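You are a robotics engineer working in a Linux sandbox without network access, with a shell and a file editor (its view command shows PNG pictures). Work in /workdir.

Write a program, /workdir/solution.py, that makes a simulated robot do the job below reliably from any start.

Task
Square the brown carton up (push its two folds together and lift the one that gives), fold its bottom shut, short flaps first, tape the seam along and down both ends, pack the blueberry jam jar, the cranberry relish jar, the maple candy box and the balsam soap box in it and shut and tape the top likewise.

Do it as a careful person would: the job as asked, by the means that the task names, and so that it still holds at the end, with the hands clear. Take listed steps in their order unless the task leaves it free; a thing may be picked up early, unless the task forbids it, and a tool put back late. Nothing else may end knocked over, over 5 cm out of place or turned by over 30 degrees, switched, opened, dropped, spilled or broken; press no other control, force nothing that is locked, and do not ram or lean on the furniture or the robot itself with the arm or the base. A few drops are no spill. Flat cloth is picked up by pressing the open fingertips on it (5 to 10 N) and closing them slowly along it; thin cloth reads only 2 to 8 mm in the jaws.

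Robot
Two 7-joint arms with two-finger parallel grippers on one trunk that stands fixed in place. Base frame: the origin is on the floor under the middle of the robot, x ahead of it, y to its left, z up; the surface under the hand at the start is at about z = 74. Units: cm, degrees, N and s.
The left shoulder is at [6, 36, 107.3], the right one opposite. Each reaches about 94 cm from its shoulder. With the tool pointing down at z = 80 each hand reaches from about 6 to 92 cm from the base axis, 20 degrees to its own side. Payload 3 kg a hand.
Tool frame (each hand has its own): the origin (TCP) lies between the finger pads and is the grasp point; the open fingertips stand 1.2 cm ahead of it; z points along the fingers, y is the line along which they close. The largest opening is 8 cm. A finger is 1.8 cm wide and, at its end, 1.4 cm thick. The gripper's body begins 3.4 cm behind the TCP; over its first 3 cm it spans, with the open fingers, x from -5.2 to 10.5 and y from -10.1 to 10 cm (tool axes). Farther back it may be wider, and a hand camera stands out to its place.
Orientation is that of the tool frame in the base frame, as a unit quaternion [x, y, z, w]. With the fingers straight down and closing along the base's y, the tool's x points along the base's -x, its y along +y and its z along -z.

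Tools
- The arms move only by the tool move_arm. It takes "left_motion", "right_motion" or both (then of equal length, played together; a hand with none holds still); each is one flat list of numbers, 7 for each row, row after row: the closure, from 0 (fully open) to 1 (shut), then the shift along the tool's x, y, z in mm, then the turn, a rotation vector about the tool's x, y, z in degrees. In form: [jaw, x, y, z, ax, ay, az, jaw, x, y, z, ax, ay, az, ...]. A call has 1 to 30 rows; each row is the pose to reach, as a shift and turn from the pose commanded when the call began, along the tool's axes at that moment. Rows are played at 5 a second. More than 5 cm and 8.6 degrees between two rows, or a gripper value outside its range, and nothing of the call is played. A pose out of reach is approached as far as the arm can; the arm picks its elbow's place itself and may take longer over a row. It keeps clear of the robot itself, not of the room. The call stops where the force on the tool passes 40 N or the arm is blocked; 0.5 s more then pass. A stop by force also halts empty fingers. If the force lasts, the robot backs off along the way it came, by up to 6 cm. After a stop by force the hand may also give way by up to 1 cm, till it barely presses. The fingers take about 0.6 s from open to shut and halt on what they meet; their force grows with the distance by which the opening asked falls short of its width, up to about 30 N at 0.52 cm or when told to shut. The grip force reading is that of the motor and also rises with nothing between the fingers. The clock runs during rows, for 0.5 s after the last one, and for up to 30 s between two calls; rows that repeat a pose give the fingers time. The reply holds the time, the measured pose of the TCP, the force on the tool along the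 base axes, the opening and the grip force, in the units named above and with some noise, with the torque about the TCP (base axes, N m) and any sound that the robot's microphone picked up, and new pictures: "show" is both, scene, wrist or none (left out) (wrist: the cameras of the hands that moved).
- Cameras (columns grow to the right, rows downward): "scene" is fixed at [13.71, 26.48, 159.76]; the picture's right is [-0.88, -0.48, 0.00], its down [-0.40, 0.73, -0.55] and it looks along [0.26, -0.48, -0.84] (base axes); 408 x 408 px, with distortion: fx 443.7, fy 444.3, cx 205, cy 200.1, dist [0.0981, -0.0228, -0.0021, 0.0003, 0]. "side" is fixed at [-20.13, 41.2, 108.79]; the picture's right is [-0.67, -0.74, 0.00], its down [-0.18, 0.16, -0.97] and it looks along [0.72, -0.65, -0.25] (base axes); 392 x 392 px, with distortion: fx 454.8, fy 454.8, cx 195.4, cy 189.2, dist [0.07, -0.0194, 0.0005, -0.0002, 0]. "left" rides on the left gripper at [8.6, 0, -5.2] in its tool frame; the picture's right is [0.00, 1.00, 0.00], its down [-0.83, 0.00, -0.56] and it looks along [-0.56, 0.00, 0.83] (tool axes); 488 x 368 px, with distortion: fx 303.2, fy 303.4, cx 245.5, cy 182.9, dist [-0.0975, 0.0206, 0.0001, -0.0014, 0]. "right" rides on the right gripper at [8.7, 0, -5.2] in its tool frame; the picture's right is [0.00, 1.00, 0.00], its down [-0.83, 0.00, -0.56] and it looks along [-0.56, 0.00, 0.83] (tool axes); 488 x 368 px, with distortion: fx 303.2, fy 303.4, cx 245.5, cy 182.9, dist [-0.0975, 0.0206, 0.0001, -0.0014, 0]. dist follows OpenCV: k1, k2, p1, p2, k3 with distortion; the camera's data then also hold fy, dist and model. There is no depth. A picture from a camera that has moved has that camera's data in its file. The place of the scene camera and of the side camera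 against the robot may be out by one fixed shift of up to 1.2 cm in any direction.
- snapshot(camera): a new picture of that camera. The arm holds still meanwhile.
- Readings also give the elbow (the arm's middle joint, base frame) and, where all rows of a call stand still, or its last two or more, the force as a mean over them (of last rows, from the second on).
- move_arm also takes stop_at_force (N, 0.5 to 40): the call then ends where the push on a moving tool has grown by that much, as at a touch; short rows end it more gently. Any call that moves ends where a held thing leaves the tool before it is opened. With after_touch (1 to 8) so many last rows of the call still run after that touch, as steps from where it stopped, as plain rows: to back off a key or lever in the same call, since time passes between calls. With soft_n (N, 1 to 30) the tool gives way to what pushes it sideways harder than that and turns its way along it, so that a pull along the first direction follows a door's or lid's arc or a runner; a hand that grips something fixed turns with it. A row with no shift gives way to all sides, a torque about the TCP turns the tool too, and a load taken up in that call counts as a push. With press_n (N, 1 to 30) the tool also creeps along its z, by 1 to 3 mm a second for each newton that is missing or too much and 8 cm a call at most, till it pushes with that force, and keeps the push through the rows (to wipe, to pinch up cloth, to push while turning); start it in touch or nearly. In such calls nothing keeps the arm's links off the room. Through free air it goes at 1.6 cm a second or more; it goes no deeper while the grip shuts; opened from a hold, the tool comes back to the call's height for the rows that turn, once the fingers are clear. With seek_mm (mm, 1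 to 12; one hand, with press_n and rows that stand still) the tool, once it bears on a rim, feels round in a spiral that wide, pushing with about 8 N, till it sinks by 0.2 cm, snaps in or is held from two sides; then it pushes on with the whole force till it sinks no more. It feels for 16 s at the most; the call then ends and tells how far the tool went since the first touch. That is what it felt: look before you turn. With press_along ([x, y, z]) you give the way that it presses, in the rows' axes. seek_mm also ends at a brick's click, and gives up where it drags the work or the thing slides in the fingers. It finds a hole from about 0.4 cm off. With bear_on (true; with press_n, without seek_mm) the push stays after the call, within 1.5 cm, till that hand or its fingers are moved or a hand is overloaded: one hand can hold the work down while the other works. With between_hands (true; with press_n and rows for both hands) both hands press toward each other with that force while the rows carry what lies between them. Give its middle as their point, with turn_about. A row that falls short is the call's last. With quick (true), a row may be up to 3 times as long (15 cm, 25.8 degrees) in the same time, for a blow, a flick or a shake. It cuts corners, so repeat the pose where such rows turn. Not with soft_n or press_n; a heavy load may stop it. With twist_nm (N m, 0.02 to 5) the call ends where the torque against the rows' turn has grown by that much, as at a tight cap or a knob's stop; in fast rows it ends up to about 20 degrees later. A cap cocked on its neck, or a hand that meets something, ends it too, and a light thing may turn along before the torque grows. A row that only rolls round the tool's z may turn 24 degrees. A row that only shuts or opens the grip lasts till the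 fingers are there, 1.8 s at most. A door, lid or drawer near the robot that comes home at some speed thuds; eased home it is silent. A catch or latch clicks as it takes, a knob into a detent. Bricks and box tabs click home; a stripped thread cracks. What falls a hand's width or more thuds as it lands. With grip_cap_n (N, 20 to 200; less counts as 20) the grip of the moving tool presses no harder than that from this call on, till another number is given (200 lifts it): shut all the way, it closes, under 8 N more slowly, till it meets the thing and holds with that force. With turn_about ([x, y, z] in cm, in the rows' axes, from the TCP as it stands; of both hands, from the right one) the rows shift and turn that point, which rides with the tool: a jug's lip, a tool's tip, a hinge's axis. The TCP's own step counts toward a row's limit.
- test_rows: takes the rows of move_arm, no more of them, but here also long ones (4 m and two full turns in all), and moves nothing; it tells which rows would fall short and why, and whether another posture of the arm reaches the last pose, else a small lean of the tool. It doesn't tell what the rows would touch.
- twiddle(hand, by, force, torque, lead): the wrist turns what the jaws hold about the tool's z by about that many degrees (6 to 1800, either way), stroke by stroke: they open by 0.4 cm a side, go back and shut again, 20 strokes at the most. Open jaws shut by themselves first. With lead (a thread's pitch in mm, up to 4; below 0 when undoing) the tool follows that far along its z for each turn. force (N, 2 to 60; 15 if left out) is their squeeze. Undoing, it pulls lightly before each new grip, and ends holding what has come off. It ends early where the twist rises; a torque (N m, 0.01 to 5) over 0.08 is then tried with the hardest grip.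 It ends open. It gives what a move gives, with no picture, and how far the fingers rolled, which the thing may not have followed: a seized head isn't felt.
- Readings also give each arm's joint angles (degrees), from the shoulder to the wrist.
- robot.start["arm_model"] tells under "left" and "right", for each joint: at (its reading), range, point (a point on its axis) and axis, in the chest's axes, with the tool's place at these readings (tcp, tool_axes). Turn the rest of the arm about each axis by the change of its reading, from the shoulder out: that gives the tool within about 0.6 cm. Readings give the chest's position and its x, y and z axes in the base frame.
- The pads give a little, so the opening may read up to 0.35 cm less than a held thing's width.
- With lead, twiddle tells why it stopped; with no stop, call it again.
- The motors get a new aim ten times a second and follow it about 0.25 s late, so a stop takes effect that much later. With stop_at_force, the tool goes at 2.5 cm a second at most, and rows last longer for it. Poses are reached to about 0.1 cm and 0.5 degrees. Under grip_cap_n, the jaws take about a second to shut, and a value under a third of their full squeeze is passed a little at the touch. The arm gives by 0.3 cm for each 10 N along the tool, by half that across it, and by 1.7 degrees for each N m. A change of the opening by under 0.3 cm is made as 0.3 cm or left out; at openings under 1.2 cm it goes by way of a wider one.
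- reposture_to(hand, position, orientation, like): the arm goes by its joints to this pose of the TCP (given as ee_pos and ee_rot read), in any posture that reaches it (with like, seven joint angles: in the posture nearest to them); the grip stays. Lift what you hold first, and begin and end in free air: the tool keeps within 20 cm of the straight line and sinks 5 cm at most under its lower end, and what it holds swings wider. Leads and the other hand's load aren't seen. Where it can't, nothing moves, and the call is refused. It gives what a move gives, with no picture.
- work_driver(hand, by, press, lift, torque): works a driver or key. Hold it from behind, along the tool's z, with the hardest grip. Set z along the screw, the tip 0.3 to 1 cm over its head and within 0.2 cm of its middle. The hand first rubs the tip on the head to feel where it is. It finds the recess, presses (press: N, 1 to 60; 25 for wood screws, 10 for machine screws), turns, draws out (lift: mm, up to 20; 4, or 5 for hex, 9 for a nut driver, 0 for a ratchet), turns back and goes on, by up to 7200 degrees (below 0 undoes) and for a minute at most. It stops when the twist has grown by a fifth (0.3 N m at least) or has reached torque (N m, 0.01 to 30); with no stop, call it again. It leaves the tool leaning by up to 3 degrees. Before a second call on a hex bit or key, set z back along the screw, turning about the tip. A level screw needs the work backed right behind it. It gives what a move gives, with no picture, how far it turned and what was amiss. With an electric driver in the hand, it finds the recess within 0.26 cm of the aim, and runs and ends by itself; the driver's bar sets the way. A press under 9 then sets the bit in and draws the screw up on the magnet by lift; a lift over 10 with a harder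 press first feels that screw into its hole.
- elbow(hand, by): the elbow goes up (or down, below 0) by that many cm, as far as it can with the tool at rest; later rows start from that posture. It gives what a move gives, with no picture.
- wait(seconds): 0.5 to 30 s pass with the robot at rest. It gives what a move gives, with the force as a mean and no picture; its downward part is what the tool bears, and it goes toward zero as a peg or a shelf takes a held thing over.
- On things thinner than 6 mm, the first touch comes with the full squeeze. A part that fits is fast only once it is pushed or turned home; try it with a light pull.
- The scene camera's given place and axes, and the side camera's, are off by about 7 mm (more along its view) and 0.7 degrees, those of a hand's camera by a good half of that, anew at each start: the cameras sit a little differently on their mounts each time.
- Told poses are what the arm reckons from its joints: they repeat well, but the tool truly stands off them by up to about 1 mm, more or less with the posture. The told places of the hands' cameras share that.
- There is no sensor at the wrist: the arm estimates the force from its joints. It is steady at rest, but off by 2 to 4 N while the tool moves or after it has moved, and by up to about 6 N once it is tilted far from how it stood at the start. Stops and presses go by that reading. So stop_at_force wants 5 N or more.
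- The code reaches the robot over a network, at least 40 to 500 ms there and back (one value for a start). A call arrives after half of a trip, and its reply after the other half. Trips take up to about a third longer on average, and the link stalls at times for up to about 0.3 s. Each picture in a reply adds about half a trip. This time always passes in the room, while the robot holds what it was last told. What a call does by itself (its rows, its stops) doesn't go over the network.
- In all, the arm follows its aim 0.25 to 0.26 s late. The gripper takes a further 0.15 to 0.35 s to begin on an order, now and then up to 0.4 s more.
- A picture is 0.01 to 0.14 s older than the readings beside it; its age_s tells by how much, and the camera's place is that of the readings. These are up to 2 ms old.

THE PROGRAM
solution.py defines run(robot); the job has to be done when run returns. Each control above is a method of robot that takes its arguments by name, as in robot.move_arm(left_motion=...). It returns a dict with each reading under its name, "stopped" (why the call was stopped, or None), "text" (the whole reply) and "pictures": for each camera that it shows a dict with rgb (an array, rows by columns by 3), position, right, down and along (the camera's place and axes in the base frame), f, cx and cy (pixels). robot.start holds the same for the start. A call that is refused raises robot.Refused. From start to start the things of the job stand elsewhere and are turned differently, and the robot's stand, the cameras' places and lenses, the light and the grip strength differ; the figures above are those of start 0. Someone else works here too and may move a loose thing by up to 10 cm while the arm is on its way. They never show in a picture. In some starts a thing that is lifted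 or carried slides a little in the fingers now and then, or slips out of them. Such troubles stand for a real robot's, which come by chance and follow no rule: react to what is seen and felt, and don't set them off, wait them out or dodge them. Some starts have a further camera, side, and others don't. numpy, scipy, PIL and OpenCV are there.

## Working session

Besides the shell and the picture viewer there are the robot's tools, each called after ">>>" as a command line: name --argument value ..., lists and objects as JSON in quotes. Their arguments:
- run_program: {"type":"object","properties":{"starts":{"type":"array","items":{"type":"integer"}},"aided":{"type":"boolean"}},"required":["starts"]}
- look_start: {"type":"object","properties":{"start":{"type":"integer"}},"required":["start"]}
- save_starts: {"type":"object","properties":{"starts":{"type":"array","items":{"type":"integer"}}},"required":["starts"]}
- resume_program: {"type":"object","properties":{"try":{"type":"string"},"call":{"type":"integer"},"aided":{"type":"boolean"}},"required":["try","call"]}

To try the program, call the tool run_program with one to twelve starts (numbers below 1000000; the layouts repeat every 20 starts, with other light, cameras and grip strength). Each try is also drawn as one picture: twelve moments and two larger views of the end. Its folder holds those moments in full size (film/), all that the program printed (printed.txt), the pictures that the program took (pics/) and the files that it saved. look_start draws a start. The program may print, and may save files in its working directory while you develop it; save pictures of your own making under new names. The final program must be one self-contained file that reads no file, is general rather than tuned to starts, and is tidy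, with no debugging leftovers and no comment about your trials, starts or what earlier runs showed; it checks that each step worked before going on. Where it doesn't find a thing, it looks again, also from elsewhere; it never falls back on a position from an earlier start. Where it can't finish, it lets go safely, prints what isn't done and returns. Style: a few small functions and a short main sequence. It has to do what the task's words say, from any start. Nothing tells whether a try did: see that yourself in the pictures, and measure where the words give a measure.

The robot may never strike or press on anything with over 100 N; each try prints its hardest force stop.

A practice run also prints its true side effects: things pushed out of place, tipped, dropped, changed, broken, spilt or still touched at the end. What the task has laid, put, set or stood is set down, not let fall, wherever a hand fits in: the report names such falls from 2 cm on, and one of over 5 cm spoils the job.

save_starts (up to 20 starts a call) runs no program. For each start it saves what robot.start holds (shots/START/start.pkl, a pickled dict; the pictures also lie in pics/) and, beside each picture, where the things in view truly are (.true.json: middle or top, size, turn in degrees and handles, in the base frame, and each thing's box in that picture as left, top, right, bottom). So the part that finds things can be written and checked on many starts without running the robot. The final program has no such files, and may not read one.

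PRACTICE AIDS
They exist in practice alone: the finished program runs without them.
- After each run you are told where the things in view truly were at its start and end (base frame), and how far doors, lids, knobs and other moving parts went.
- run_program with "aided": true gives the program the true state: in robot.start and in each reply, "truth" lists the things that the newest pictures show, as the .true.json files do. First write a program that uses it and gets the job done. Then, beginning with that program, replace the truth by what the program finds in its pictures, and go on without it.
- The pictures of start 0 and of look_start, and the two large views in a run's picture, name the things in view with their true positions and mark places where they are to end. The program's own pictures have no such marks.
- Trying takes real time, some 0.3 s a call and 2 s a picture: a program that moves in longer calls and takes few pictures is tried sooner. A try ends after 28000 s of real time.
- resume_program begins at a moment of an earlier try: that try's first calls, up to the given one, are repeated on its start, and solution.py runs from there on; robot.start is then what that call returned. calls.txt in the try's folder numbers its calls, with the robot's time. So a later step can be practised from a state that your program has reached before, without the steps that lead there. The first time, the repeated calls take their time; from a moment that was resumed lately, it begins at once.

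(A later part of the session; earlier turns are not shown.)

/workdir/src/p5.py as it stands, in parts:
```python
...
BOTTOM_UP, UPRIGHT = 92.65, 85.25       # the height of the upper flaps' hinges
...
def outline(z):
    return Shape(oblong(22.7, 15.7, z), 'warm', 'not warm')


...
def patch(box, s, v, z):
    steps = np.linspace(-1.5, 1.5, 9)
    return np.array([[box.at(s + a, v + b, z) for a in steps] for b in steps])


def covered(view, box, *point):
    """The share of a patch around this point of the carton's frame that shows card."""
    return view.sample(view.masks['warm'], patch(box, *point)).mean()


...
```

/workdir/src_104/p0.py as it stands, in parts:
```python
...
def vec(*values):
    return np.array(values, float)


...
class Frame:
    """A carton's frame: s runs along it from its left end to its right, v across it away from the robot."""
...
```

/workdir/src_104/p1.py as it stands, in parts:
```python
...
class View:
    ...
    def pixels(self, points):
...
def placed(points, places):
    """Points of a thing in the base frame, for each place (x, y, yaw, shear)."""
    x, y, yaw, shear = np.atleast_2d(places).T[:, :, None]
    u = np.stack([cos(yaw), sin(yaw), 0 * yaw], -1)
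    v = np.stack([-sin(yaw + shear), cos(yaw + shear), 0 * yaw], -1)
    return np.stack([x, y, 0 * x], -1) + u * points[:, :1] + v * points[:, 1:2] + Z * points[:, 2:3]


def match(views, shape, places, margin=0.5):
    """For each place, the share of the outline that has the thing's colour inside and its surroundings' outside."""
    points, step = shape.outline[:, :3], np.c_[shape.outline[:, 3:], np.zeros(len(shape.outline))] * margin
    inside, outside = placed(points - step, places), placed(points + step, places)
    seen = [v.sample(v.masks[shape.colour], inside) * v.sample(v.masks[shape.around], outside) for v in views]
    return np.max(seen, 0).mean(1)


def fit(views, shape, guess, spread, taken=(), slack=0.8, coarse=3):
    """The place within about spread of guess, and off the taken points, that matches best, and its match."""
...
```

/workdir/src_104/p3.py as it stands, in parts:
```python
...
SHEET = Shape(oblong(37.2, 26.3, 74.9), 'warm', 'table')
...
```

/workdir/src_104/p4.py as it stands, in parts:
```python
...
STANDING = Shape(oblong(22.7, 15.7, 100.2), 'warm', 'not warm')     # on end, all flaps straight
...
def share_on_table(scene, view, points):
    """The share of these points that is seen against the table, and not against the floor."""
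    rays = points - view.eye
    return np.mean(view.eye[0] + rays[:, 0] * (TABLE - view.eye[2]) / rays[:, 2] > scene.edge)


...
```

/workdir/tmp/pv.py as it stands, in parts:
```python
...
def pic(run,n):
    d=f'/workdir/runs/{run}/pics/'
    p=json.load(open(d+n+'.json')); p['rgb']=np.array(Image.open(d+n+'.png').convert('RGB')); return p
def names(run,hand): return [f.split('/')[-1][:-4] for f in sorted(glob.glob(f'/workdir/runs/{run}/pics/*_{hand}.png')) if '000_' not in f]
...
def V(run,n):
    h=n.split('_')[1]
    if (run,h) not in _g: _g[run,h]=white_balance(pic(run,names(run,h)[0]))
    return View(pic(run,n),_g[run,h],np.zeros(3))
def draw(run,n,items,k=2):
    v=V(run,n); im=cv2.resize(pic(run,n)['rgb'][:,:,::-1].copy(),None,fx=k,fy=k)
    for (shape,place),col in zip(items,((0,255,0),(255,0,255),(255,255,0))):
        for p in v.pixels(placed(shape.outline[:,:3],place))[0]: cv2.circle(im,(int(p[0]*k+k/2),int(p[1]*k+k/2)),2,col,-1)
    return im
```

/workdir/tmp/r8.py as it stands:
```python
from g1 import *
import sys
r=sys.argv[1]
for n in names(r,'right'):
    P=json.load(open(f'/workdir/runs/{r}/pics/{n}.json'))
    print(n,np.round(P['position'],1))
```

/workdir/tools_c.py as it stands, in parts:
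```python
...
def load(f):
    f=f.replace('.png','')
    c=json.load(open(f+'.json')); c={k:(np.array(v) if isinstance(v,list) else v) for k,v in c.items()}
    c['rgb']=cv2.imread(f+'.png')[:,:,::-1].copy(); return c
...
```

```bash
cd /workdir; cat tmp/pv.py; cd tmp; python3 r8.py 106_start606 | tail -9; python3 r8.py 106_start666 | tail -22; tail -110 ../runs/106_start666/calls.txt | awk '{printf "%s:%s:%s ",$1,$2,substr($4,1,4)}'
```

```text
import sys, json, glob; sys.path.insert(0,'/workdir')
from solution import *
from PIL import Image
def pic(run,n):
    d=f'/workdir/runs/{run}/pics/'
    p=json.load(open(d+n+'.json')); p['rgb']=np.array(Image.open(d+n+'.png').convert('RGB')); return p
def names(run,hand): return [f.split('/')[-1][:-4] for f in sorted(glob.glob(f'/workdir/runs/{run}/pics/*_{hand}.png')) if '000_' not in f]
_g={}
def V(run,n):
    h=n.split('_')[1]
    if (run,h) not in _g: _g[run,h]=white_balance(pic(run,names(run,h)[0]))
    return View(pic(run,n),_g[run,h],np.zeros(3))
def draw(run,n,items,k=2):
    v=V(run,n); im=cv2.resize(pic(run,n)['rgb'][:,:,::-1].copy(),None,fx=k,fy=k)
    for (shape,place),col in zip(items,((0,255,0),(255,0,255),(255,255,0))):
        for p in v.pixels(placed(shape.outline[:,:3],place))[0]: cv2.circle(im,(int(p[0]*k+k/2),int(p[1]*k+k/2)),2,col,-1)
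    return im
078_right [ 57.9 -28.3 118. ]
103_right [ 53.5 -24.2 118.1]
121_right [ 51.8 -18.  125.6]
137_right [ 50.  -18.2 131. ]
139_right [ 49.5 -14.2 131. ]
141_right [ 54.4 -21.2 133. ]
143_right [ 51.8 -18.2 125.7]
145_right [ 51.6 -19.4 125.6]
147_right [ 56.6 -26.5 127.6]
177_right [ 48.3 -62.2  86.6]
182_right [ 48.4 -62.2  83.6]
186_right [ 58.5  -9.4 123.4]
216_right [ 42.8 -29.9 129.1]
218_right [ 47.8 -28.8 118.8]
220_right [ 56.5  -6.5 118.7]
223_right [ 39.  -51.3 118.8]
225_right [ 43.4 -28.9 129.1]
245_right [ 42.5 -25.  128.8]
261_right [ 40.5 -23.6 122. ]
281_right [ 40.2 -23.3 121.9]
301_right [ 40.1 -23.3 121.9]
321_right [ 40.3 -23.2 121.8]
340_right [ 40.4 -23.3 121.8]
356_right [ 40.3 -23.4 125.1]
360_right [ 30.4 -46.3 109.2]
375_right [ 40.4 -23.4 125.2]
379_right [ 30.4 -46.4 109.5]
395_right [ 40.3 -23.4 125.2]
399_right [ 30.4 -46.3 109.2]
414_right [ 40.1 -23.4 124.8]
418_right [ 30.3 -46.2 109.4]
260:683.4:snap 261:687.4:move 262:687.8:snap 263:691.7:move 264:694.8:move 265:696.2:move 266:703.2:move 267:704.7:move 268:711.0:move 269:714.2:move 270:716.4:move 271:719.9:move 272:721.2:move 273:724.0:repo 274:726.5:move 275:726.9:snap 276:728.4:move 277:730.6:repo 278:735.0:move 279:735.5:snap 280:737.9:move 281:738.3:snap 282:742.1:move 283:745.0:move 284:747.2:move 285:752.9:move 286:759.2:move 287:761.5:move 288:763.8:move 289:766.1:move 290:767.4:move 291:769.7:repo 292:772.3:move 293:772.7:snap 294:774.2:move 295:776.3:repo 296:781.3:move 297:786.6:move 298:789.8:move 299:794.1:move 300:799.4:move 301:825.4:wait 302:827.3:move 303:829.4:move 304:830.7:move 305:833.1:repo 306:835.2:move 307:835.5:snap 308:836.9:move 309:839.0:repo 310:841.7:move 311:842.1:snap 312:843.8:move 313:845.8:repo 314:851.6:move 315:857.7:move 316:860.6:move 317:864.8:move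 318:870.3:move 319:896.2:wait 320:898.9:move 321:901.7:move 322:903.1:move 323:905.4:repo 324:907.5:move 325:907.9:snap 326:910.0:move 327:912.1:repo 328:914.6:move 329:914.9:snap 330:916.6:move 331:918.7:repo 332:923.8:move 333:929.1:move 334:932.1:move 335:937.0:move 336:942.4:move 337:968.4:wait 338:970.3:move 339:973.2:move 340:974.5:move 341:976.9:repo 342:979.0:move 343:979.4:snap 344:980.7:move 345:982.8:repo 346:985.5:move 347:985.9:snap 348:987.5:move 349:989.6:repo 350:994.7:move 351:1000.0:move 352:1002.9:move 353:1007.1:move 354:1012.6:move 355:1038.5:wait 356:1040.3:move 357:1042.4:move 358:1043.7:move 359:1046.1:repo 360:1048.2:move 361:1048.6:snap 362:1050.0:move 363:1052.1:repo 364:1054.7:move 365:1055.2:snap 366:1058.0:move 367:1059.2:move 368:1060.7:repo 369:1063.0:repo 
```

View /workdir/runs/106_start666/film.png

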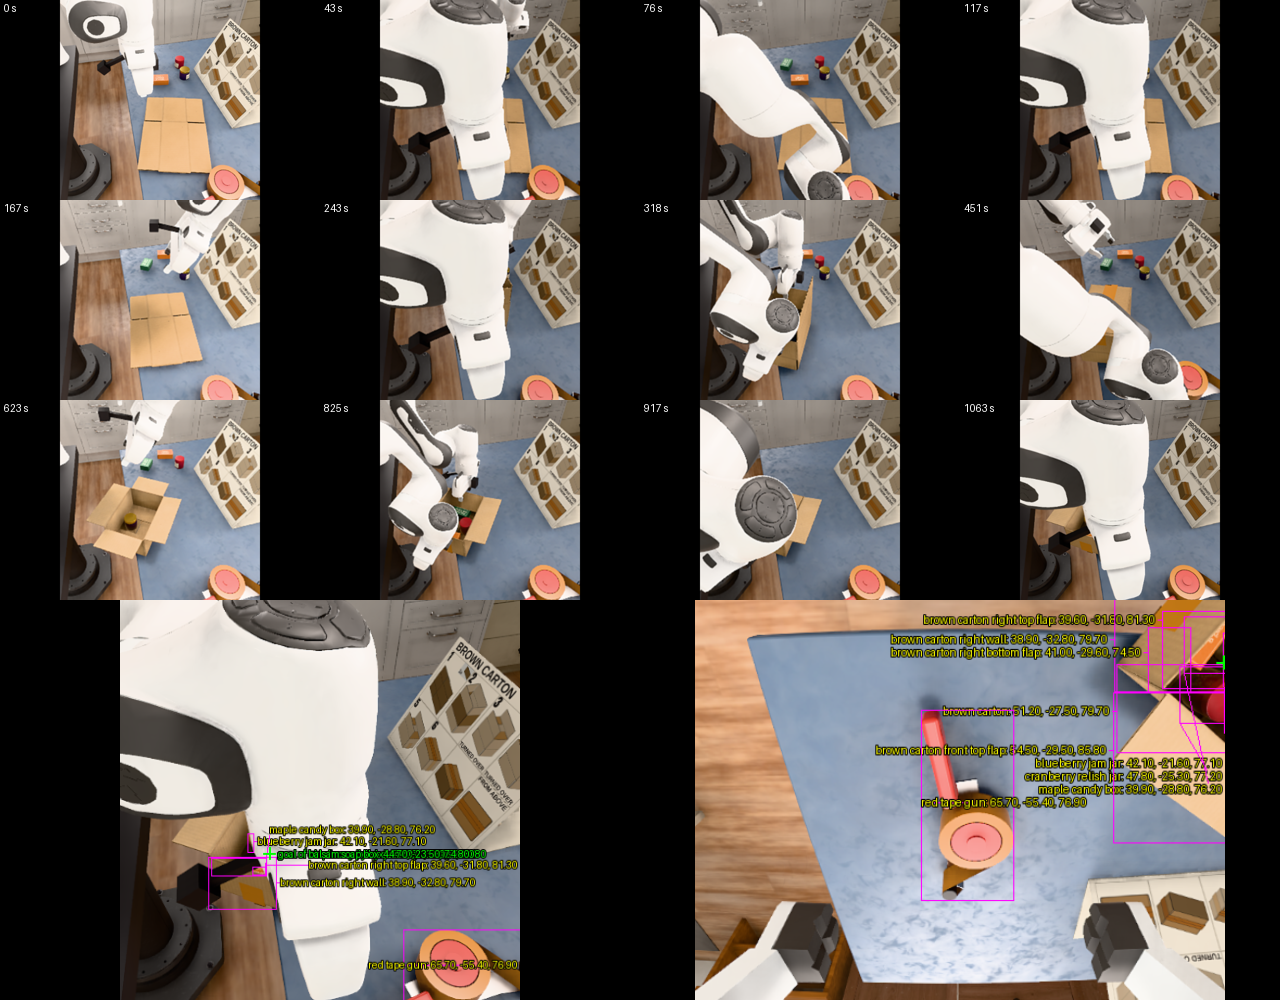

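```bash
cd /workdir/tmp; cat > s1.py <<'E'
from pv import *
ims=[]
r='106_start666'; box=Frame(vec(44.7,-23.5,-122,0),UPRIGHT)
for n in ('245_right','261_right','356_right'):
    v=V(r,n); im=pic(r,n)['rgb'].copy()
    if n[0]=='3':
        for e in (-1,1):
            for w in (-5,0,5):
                print(e,w,round(float(covered(v,box,15*e,w,2)),2))
                for p in v.pixels(patch(box,15*e,w,2))[::8,::8].reshape(-1,2): cv2.circle(im,tuple(int(a) for a in p),1,(0,255,0),-1)
    ims.append(im)
r='106_start606'
class S: edge=41.5
for n in ('137_right','139_right','141_right'):
    v=V(r,n); pl,sc=fit([v],STANDING,vec(54.5,-18.2,-87,-16),vec(12,12,30,25))
    print(n,pl.round(1),sc,share_on_table(S,v,placed(STANDING.outline,pl)[0]),match([v],STANDING,vec(55.8,-17.8,-91,-5),0.8))
    ims.append(draw(r,n,[(STANDING,pl)],1)[:,:,::-1])
ms=[(V(r,n).masks['warm'][...,None]*255).repeat(3,2).astype(np.uint8) for n in ('137_right','139_right','141_right')]
Image.fromarray(np.vstack([np.hstack(ims[:3]),np.hstack(ims[3:]),np.hstack(ms)])).save('a.png')
E
python3 s1.py
```

```text
-1 -5 0.0
-1 0 0.0
-1 5 0.0
1 -5 1.0
1 0 1.0
1 5 0.72
137_right [ 57.1 -17.6 -89.9  -5.2] 0.53412354 1.0 [0.56857026]
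139_right [ 57.1 -17.8 -90.2  -6. ] 0.51693195 1.0 [0.5123161]
141_right [ 56.7 -17.6 -90.8  -5.1] 0.52259934 1.0 [0.41014904]
```

View /workdir/tmp/a.png

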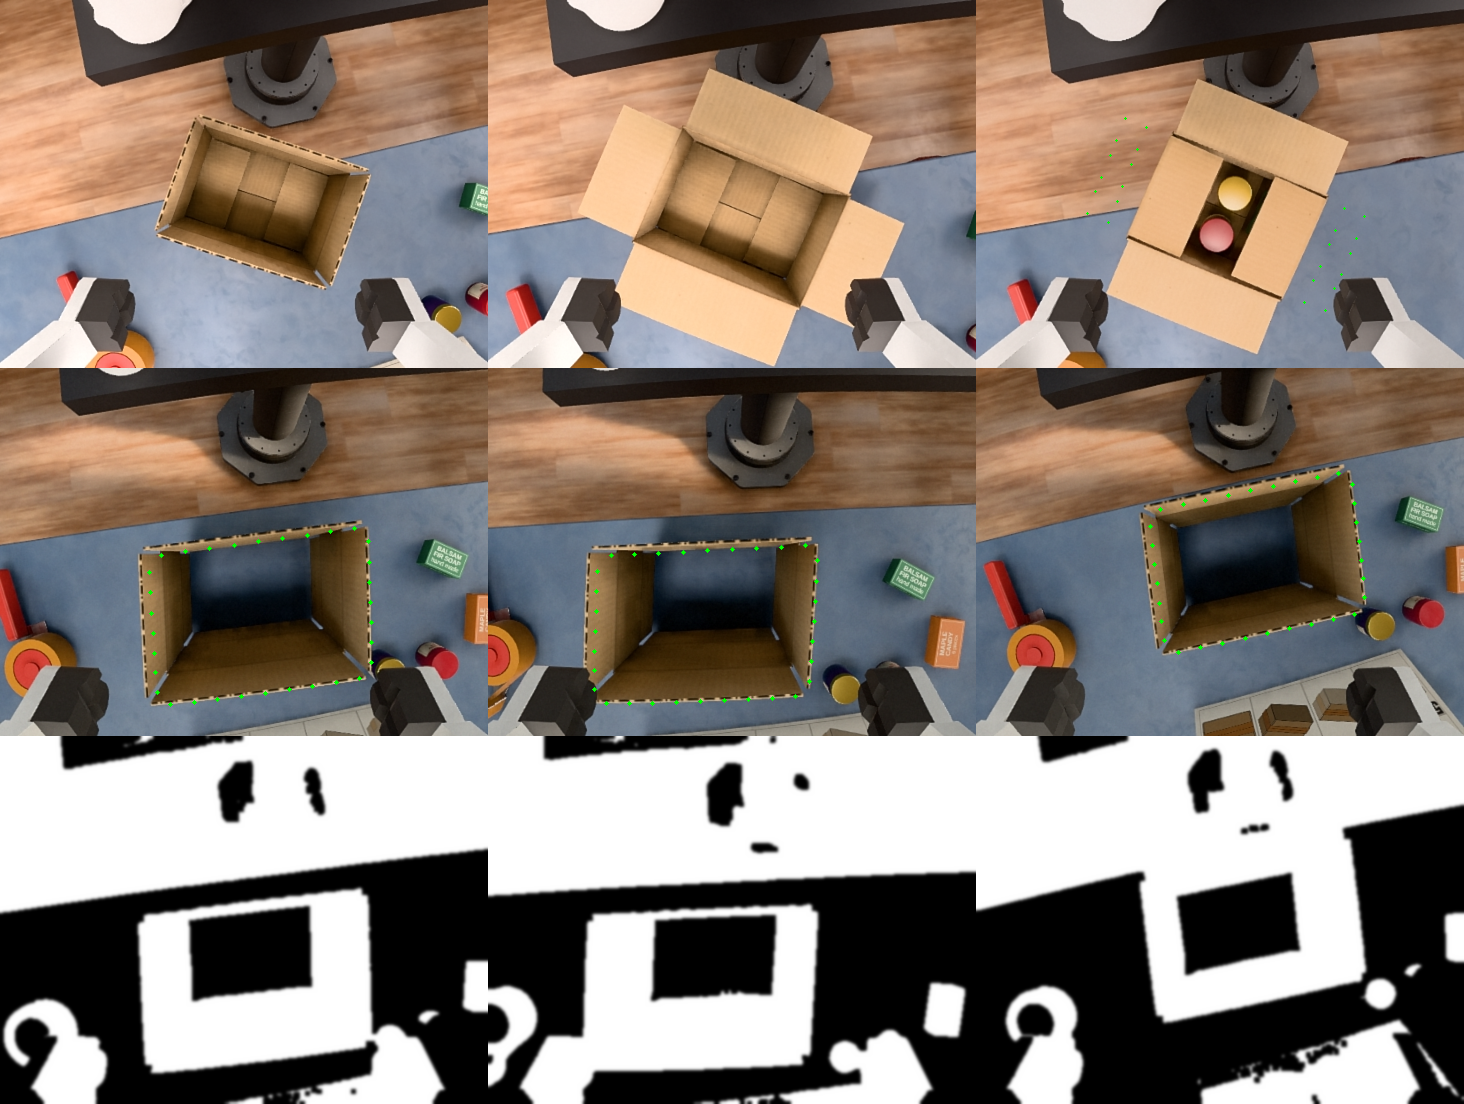

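```bash
cd /workdir/tmp; nproc; cat > s2.py <<'E'
from pv import *
import os
from multiprocessing import Pool
def lifted(shape,dz): return shape._replace(outline=shape.outline+(0,0,dz,0,0))
def one(r):
    cv2.setNumThreads(1)
    out=[]
    ns=[n for n in names(r,'right') if abs(json.load(open(f'/workdir/runs/{r}/pics/{n}.json'))['position'][2]-131)<0.3][:1]
    for n in ns:
        v=V(r,n); g=vec(v.eye[0]+4.5,v.eye[1],-88,-12)
        pl,sc=fit([v],STANDING,g,vec(12,12,30,25))
        res=[]
        for dz in np.arange(-1.5,2.6,0.5):
            p,s=fit([v],lifted(STANDING,dz),pl,vec(1.5,1.5,3,3),coarse=1)
            res.append((match([v],lifted(STANDING,dz),p,0.3)[0],dz,s,p))
        t,dz,s,p=max(res,key=lambda a:a[0])
        out.append(f'{r} sc {sc:.2f} best dz {dz} sc {s:.2f} shift {(p-pl).round(1)}')
    return out
rs=[d for d in sorted(os.listdir('/workdir/runs')) if d>='098' and len(names(d,'right'))>8]
with Pool(4) as P:
    for o in P.map(one,rs):
        for l in o: print(l)
E
time OMP_NUM_THREADS=1 OPENBLAS_NUM_THREADS=1 python3 s2.py
```

```text
2
098_start406 sc 0.95 best dz 0.0 sc 0.94 shift [ 0. -0.  0. -0.]
098_start407 sc 0.76 best dz 0.0 sc 0.77 shift [-0.  -0.  -0.1 -0.2]
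098_start408 sc 0.92 best dz 0.0 sc 0.93 shift [-0.  0.  0. -0.]
098_start409 sc 0.92 best dz 0.0 sc 0.92 shift [0.  0.  0.1 0.2]
098_start410 sc 0.85 best dz 0.0 sc 0.84 shift [ 0.  -0.  -0.1 -0.1]
098_start411 sc 0.84 best dz 1.0 sc 0.87 shift [-0.3  0.1  0.6 -1.3]
098_start412 sc 0.84 best dz 0.5 sc 0.87 shift [-0.1 -0.  -0.  -1. ]
099_start414 sc 0.88 best dz 0.5 sc 0.91 shift [-0.1 -0.1  0.3 -0.1]
099_start415 sc 0.95 best dz 0.0 sc 0.96 shift [-0.   0.  -0.1 -0.3]
099_start416 sc 0.90 best dz 0.0 sc 0.91 shift [-0.  -0.  -0.2  0.4]
099_start417 sc 0.86 best dz 0.0 sc 0.86 shift [-0.  -0.1 -0.3 -0.2]
099_start418 sc 0.99 best dz 0.0 sc 0.99 shift [-0.  -0.   0.  -0.2]
099_start419 sc 0.94 best dz 0.5 sc 0.97 shift [-0.1  0.   0.2 -0.6]
099_start420 sc 0.85 best dz 0.0 sc 0.86 shift [-0.  -0.  -0.1 -0. ]
099_start421 sc 0.84 best dz 0.0 sc 0.83 shift [-0.  -0.  -0.2 -0.6]
099_start422 sc 0.79 best dz -0.5 sc 0.81 shift [ 0.   0.  -0.7  1.5]
099_start423 sc 0.72 best dz 0.5 sc 0.73 shift [-0.1  0.   0.5 -1.9]
099_start426 sc 0.87 best dz 1.0 sc 1.00 shift [-0.2 -0.2  0.5 -5.8]
099_start433 sc 0.95 best dz 0.0 sc 0.96 shift [-0.   0.  -0.3  0.1]
100_start409 sc 0.94 best dz -0.5 sc 0.95 shift [ 0.1  0.  -0.3  1.4]
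100_start414 sc 0.89 best dz 1.0 sc 0.95 shift [-0.2 -0.   0.6 -1. ]
100_start415 sc 0.83 best dz 0.0 sc 0.83 shift [-0.   0.  -0.3 -0.5]
100_start422 sc 0.75 best dz -0.5 sc 0.76 shift [ 0.   0.  -0.5  0.9]
100_start423 sc 0.66 best dz 0.0 sc 0.66 shift [-0.  -0.  -0.1  0. ]
100_start426 sc 0.92 best dz 1.0 sc 0.99 shift [-0.2  0.2  0.  -3.1]
102_start414 sc 0.89 best dz 0.5 sc 0.92 shift [-0.1 -0.   0.1 -0. ]
102_start426 sc 0.92 best dz 1.5 sc 1.00 shift [-0.3  0.1  0.  -3.4]
102_start440 sc 0.80 best dz 0.5 sc 0.82 shift [-0.1  0.   0.6 -1.3]
102_start441 sc 0.78 best dz 0.0 sc 0.78 shift [ 0.  -0.  -0.3  1.2]
102_start442 sc 0.92 best dz 0.0 sc 0.92 shift [-0.  -0.   0.1  0.2]
102_start446 sc 0.97 best dz 0.5 sc 0.99 shift [-0.1  0.   0.2 -0.3]
103_start426 sc 0.89 best dz 1.0 sc 1.00 shift [-0.2 -0.2  0.2 -4.9]
103_start440 sc 0.87 best dz 0.5 sc 0.91 shift [-0.1  0.   0.3 -0.1]
103_start441 sc 0.89 best dz 0.0 sc 0.88 shift [ 0.  -0.  -0.1  0.1]
103_start443 sc 0.70 best dz -0.5 sc 0.71 shift [ 0.   0.  -1.1  1.4]
103_start444 sc 0.63 best dz 0.5 sc 0.63 shift [-0.   0.   0.7 -0.4]
103_start446 sc 0.98 best dz 0.0 sc 0.98 shift [ 0.   0.  -0.1  0.3]
104_start120 sc 0.93 best dz 0.5 sc 0.95 shift [-0.1 -0.   0.3 -1.3]
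104_start422 sc 0.72 best dz -0.5 sc 0.72 shift [ 0.  -0.  -0.6  0.6]
104_start445 sc 0.73 best dz 0.0 sc 0.73 shift [ 0.  -0.   0.2 -0.6]
104_start446 sc 0.95 best dz 0.0 sc 0.94 shift [ 0.   0.  -0.   0.2]
105_start600 sc 0.91 best dz -0.5 sc 0.87 shift [0.1 0.  0.  0.5]
105_start601 sc 0.87 best dz 0.0 sc 0.89 shift [-0.  -0.   0.1 -0.2]
105_start602 sc 0.79 best dz 0.0 sc 0.79 shift [ 0.  -0.  -0.1  0.2]
105_start603 sc 0.73 best dz 0.0 sc 0.73 shift [ 0.  -0.   0.3 -0.3]
105_start604 sc 0.55 best dz 0.0 sc 0.55 shift [-0.  -0.1 -0.1  0.5]
105_start605 sc 0.71 best dz -0.5 sc 0.71 shift [ 0.1  0.  -0.5  1.3]
105_start606 sc 0.56 best dz 1.5 sc 1.00 shift [ 0.2 -0.7  0.7 -0.6]
105_start607 sc 0.97 best dz 0.0 sc 0.96 shift [ 0.  -0.1  0.  -0.2]
105_start608 sc 0.84 best dz 0.0 sc 0.84 shift [ 0.  -0.   0.1 -0.9]
105_start609 sc 0.78 best dz -0.5 sc 0.80 shift [ 0.   0.  -0.4  1.9]
105_start610 sc 0.88 best dz 0.5 sc 0.86 shift [-0.1 -0.   0.5 -1.2]
105_start611 sc 0.98 best dz 0.0 sc 0.98 shift [ 0.   0.  -0.1  0.3]
106_start606 sc 0.55 best dz 1.5 sc 0.97 shift [ 0.1  0.5 -0.3  1. ]
106_start612 sc 0.92 best dz -0.5 sc 0.91 shift [ 0.1 -0.1 -0.4  0.3]
106_start613 sc 0.92 best dz 0.0 sc 0.91 shift [ 0.  -0.   0.1 -0.1]
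106_start614 sc 0.93 best dz 0.0 sc 0.93 shift [ 0.  -0.   0.1 -0.1]
106_start615 sc 0.90 best dz -0.5 sc 0.91 shift [ 0.2  0.  -0.2  0.4]
106_start616 sc 0.84 best dz 0.0 sc 0.85 shift [-0.  -0.  -0.1  0.1]
106_start617 sc 0.81 best dz 0.0 sc 0.80 shift [ 0.   0.   0.  -0.1]
106_start618 sc 0.85 best dz -0.5 sc 0.87 shift [ 0.1  0.1 -0.1  2.2]
106_start619 sc 0.92 best dz 0.0 sc 0.92 shift [-0.   0.   0.2 -0.6]
106_start626 sc 0.96 best dz 0.0 sc 0.96 shift [ 0.  -0.   0.   0.4]
106_start646 sc 1.00 best dz 1.0 sc 0.99 shift [-0.2 -0.   0.4 -1.2]
106_start666 sc 0.88 best dz 0.0 sc 0.89 shift [-0.  -0.   0.1 -0.2]
real	0m52.099s
user	1m27.045s
sys	0m10.529s
```

```bash
cd /workdir/tmp; cat > s3.py <<'E'
from pv import *
import os
from multiprocessing import Pool
def lifted(shape,dz): return shape._replace(outline=shape.outline+(0,0,dz,0,0))
def best(v,shape,pl,sp,m):
    res=[]
    for dz in np.arange(-2,3.1,0.34):
        p,s=fit([v],lifted(shape,dz),pl,sp,slack=m,coarse=1)
        res.append((s,dz))
    return max(res)
def one(r):
    cv2.setNumThreads(1)
    at=lambda z:[n for n in names(r,'right') if abs(json.load(open(f'/workdir/runs/{r}/pics/{n}.json'))['position'][2]-z)<0.3]
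    v=V(r,at(131)[0]); pl,sc=fit([v],STANDING,vec(v.eye[0]+4.5,v.eye[1],-88,-12),vec(12,12,30,25))
    a=best(v,STANDING,pl,vec(1.5,1.5,3,5),0.35)
    v=V(r,at(118)[:3][-1] if False else [n for n in at(118) if n<at(131)[0]][-1]); pl,sc=fit([v],SHEET,vec(v.eye[0]+2,v.eye[1],-96,0),vec(12,12,30,0))
    b=best(v,SHEET,pl,vec(1.5,1.5,3,0),0.45)
    return r,a,b
rs={d[4:]:d for d in sorted(os.listdir('/workdir/runs')) if d>='099' and len(names(d,'right'))>8}.values()
with Pool(2) as P: R=P.map(one,list(rs))
for r,a,b in R: print(r[9:],'%.2f %.1f | %.2f %.1f'%(*a,*b),end=' ;  ')
A=np.array([(a[1],b[1]) for r,a,b in R]); print(np.corrcoef(A.T)[0,1],A.mean(0),A.std(0),(A[:,0]-A[:,1]).std())
E
time OMP_NUM_THREADS=1 OPENBLAS_NUM_THREADS=1 python3 s3.py
```

```text
414 0.96 0.7 | 0.79 0.7 ;  415 0.91 0.0 | 0.81 0.0 ;  416 0.95 0.0 | 0.83 0.0 ;  417 0.92 0.0 | 0.78 0.0 ;  418 0.94 -0.3 | 0.80 0.0 ;  419 0.96 0.4 | 0.74 0.4 ;  420 0.93 0.0 | 0.83 0.0 ;  421 0.88 0.0 | 0.80 0.0 ;  422 0.77 -0.6 | 0.81 -0.6 ;  423 0.70 0.0 | 0.84 0.4 ;  426 0.96 1.1 | 0.65 1.1 ;  433 0.95 0.4 | 0.83 0.4 ;  409 0.91 -0.3 | 0.74 0.0 ;  440 0.93 0.4 | 0.85 0.4 ;  441 0.89 -0.3 | 0.78 -0.3 ;  442 0.88 0.0 | 0.80 0.0 ;  446 0.95 0.4 | 0.66 0.0 ;  443 0.72 -0.3 | 0.82 -0.3 ;  444 0.72 0.7 | 0.82 0.7 ;  120 0.92 0.4 | 0.83 0.4 ;  445 0.81 0.0 | 0.82 0.4 ;  600 0.92 -0.3 | 0.83 -0.3 ;  601 0.95 0.0 | 0.83 0.0 ;  602 0.79 0.0 | 0.83 0.0 ;  603 0.71 0.0 | 0.82 0.0 ;  604 0.64 0.0 | 0.82 0.4 ;  605 0.75 -0.6 | 0.77 -0.3 ;  606 0.96 1.7 | 0.70 1.4 ;  607 0.94 0.0 | 0.80 0.0 ;  608 0.92 0.0 | 0.81 0.0 ;  609 0.88 -0.6 | 0.77 -0.3 ;  610 0.92 0.4 | 0.78 0.7 ;  611 0.95 -0.3 | 0.80 0.0 ;  612 0.90 -0.3 | 0.79 -0.3 ;  613 0.92 0.0 | 0.81 0.4 ;  614 0.93 0.0 | 0.79 0.0 ;  615 0.86 -0.3 | 0.77 -0.3 ;  616 0.93 -0.3 |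 0.81 0.0 ;  617 0.90 0.0 | 0.79 0.0 ;  618 0.86 -0.3 | 0.78 0.0 ;  619 0.93 0.0 | 0.69 0.0 ;  626 0.95 -0.3 | 0.72 -0.3 ;  646 0.96 1.1 | 0.67 0.7 ;  666 0.93 0.0 | 0.64 -0.3 ;  0.9052713995721083 [0.07090909 0.13272727] [0.45741277 0.39280092] 0.19548625535586353
real	1m53.863s
user	3m3.373s
sys	0m20.088s
```

```bash
cd /workdir/tmp; cat > s4.py <<'E'
from pv import *
ims=[]
for r,n,sh,g,shear in (('106_start666','171_right',outline(BOTTOM_UP+.35),(47,-29.7,-117,0),0),('106_start666','225_right',outline(BOTTOM_UP+.35),(47.9,-28.9,-112,0),0),('106_start666','245_right',outline(UPRIGHT+7.5),(47,-25,-117,0),0),
   ('105_start604',131,STANDING,(45,-18,-88,-16),25),('103_start444',131,STANDING,(45,-18,-88,-16),25),('105_start606','226_right',outline(BOTTOM_UP+.35),(50,-29.6,-112,0),0)):
    if n==131: n=[m for m in names(r,'right') if abs(json.load(open(f'/workdir/runs/{r}/pics/{m}.json'))['position'][2]-131)<0.3][0]
    v=V(r,n); pl,sc=fit([v],sh,vec(*g),vec(12,12,30,shear)); print(r,n,pl.round(1),sc)
    ims.append(draw(r,n,[(sh,pl)],1)[:,:,::-1])
Image.fromarray(np.vstack([np.hstack(ims[:3]),np.hstack(ims[3:])])).save('a.png')
E
python3 s4.py
```

```text
106_start666 171_right [  47.3  -30.1 -112.7    0. ] 0.65358853
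106_start666 225_right [  48.   -28.9 -111.5    0. ] 0.67414045
106_start666 245_right [  45.3  -23.5 -121.6    0. ] 0.5901203
105_start604 135_right [ 44.7 -17.8 -85.  -10.5] 0.56247735
103_start444 133_right [ 44.7 -18.7 -85.7  -9.8] 0.6351275
105_start606 226_right [  50.2  -30.3 -110.2    0. ] 0.68054
```

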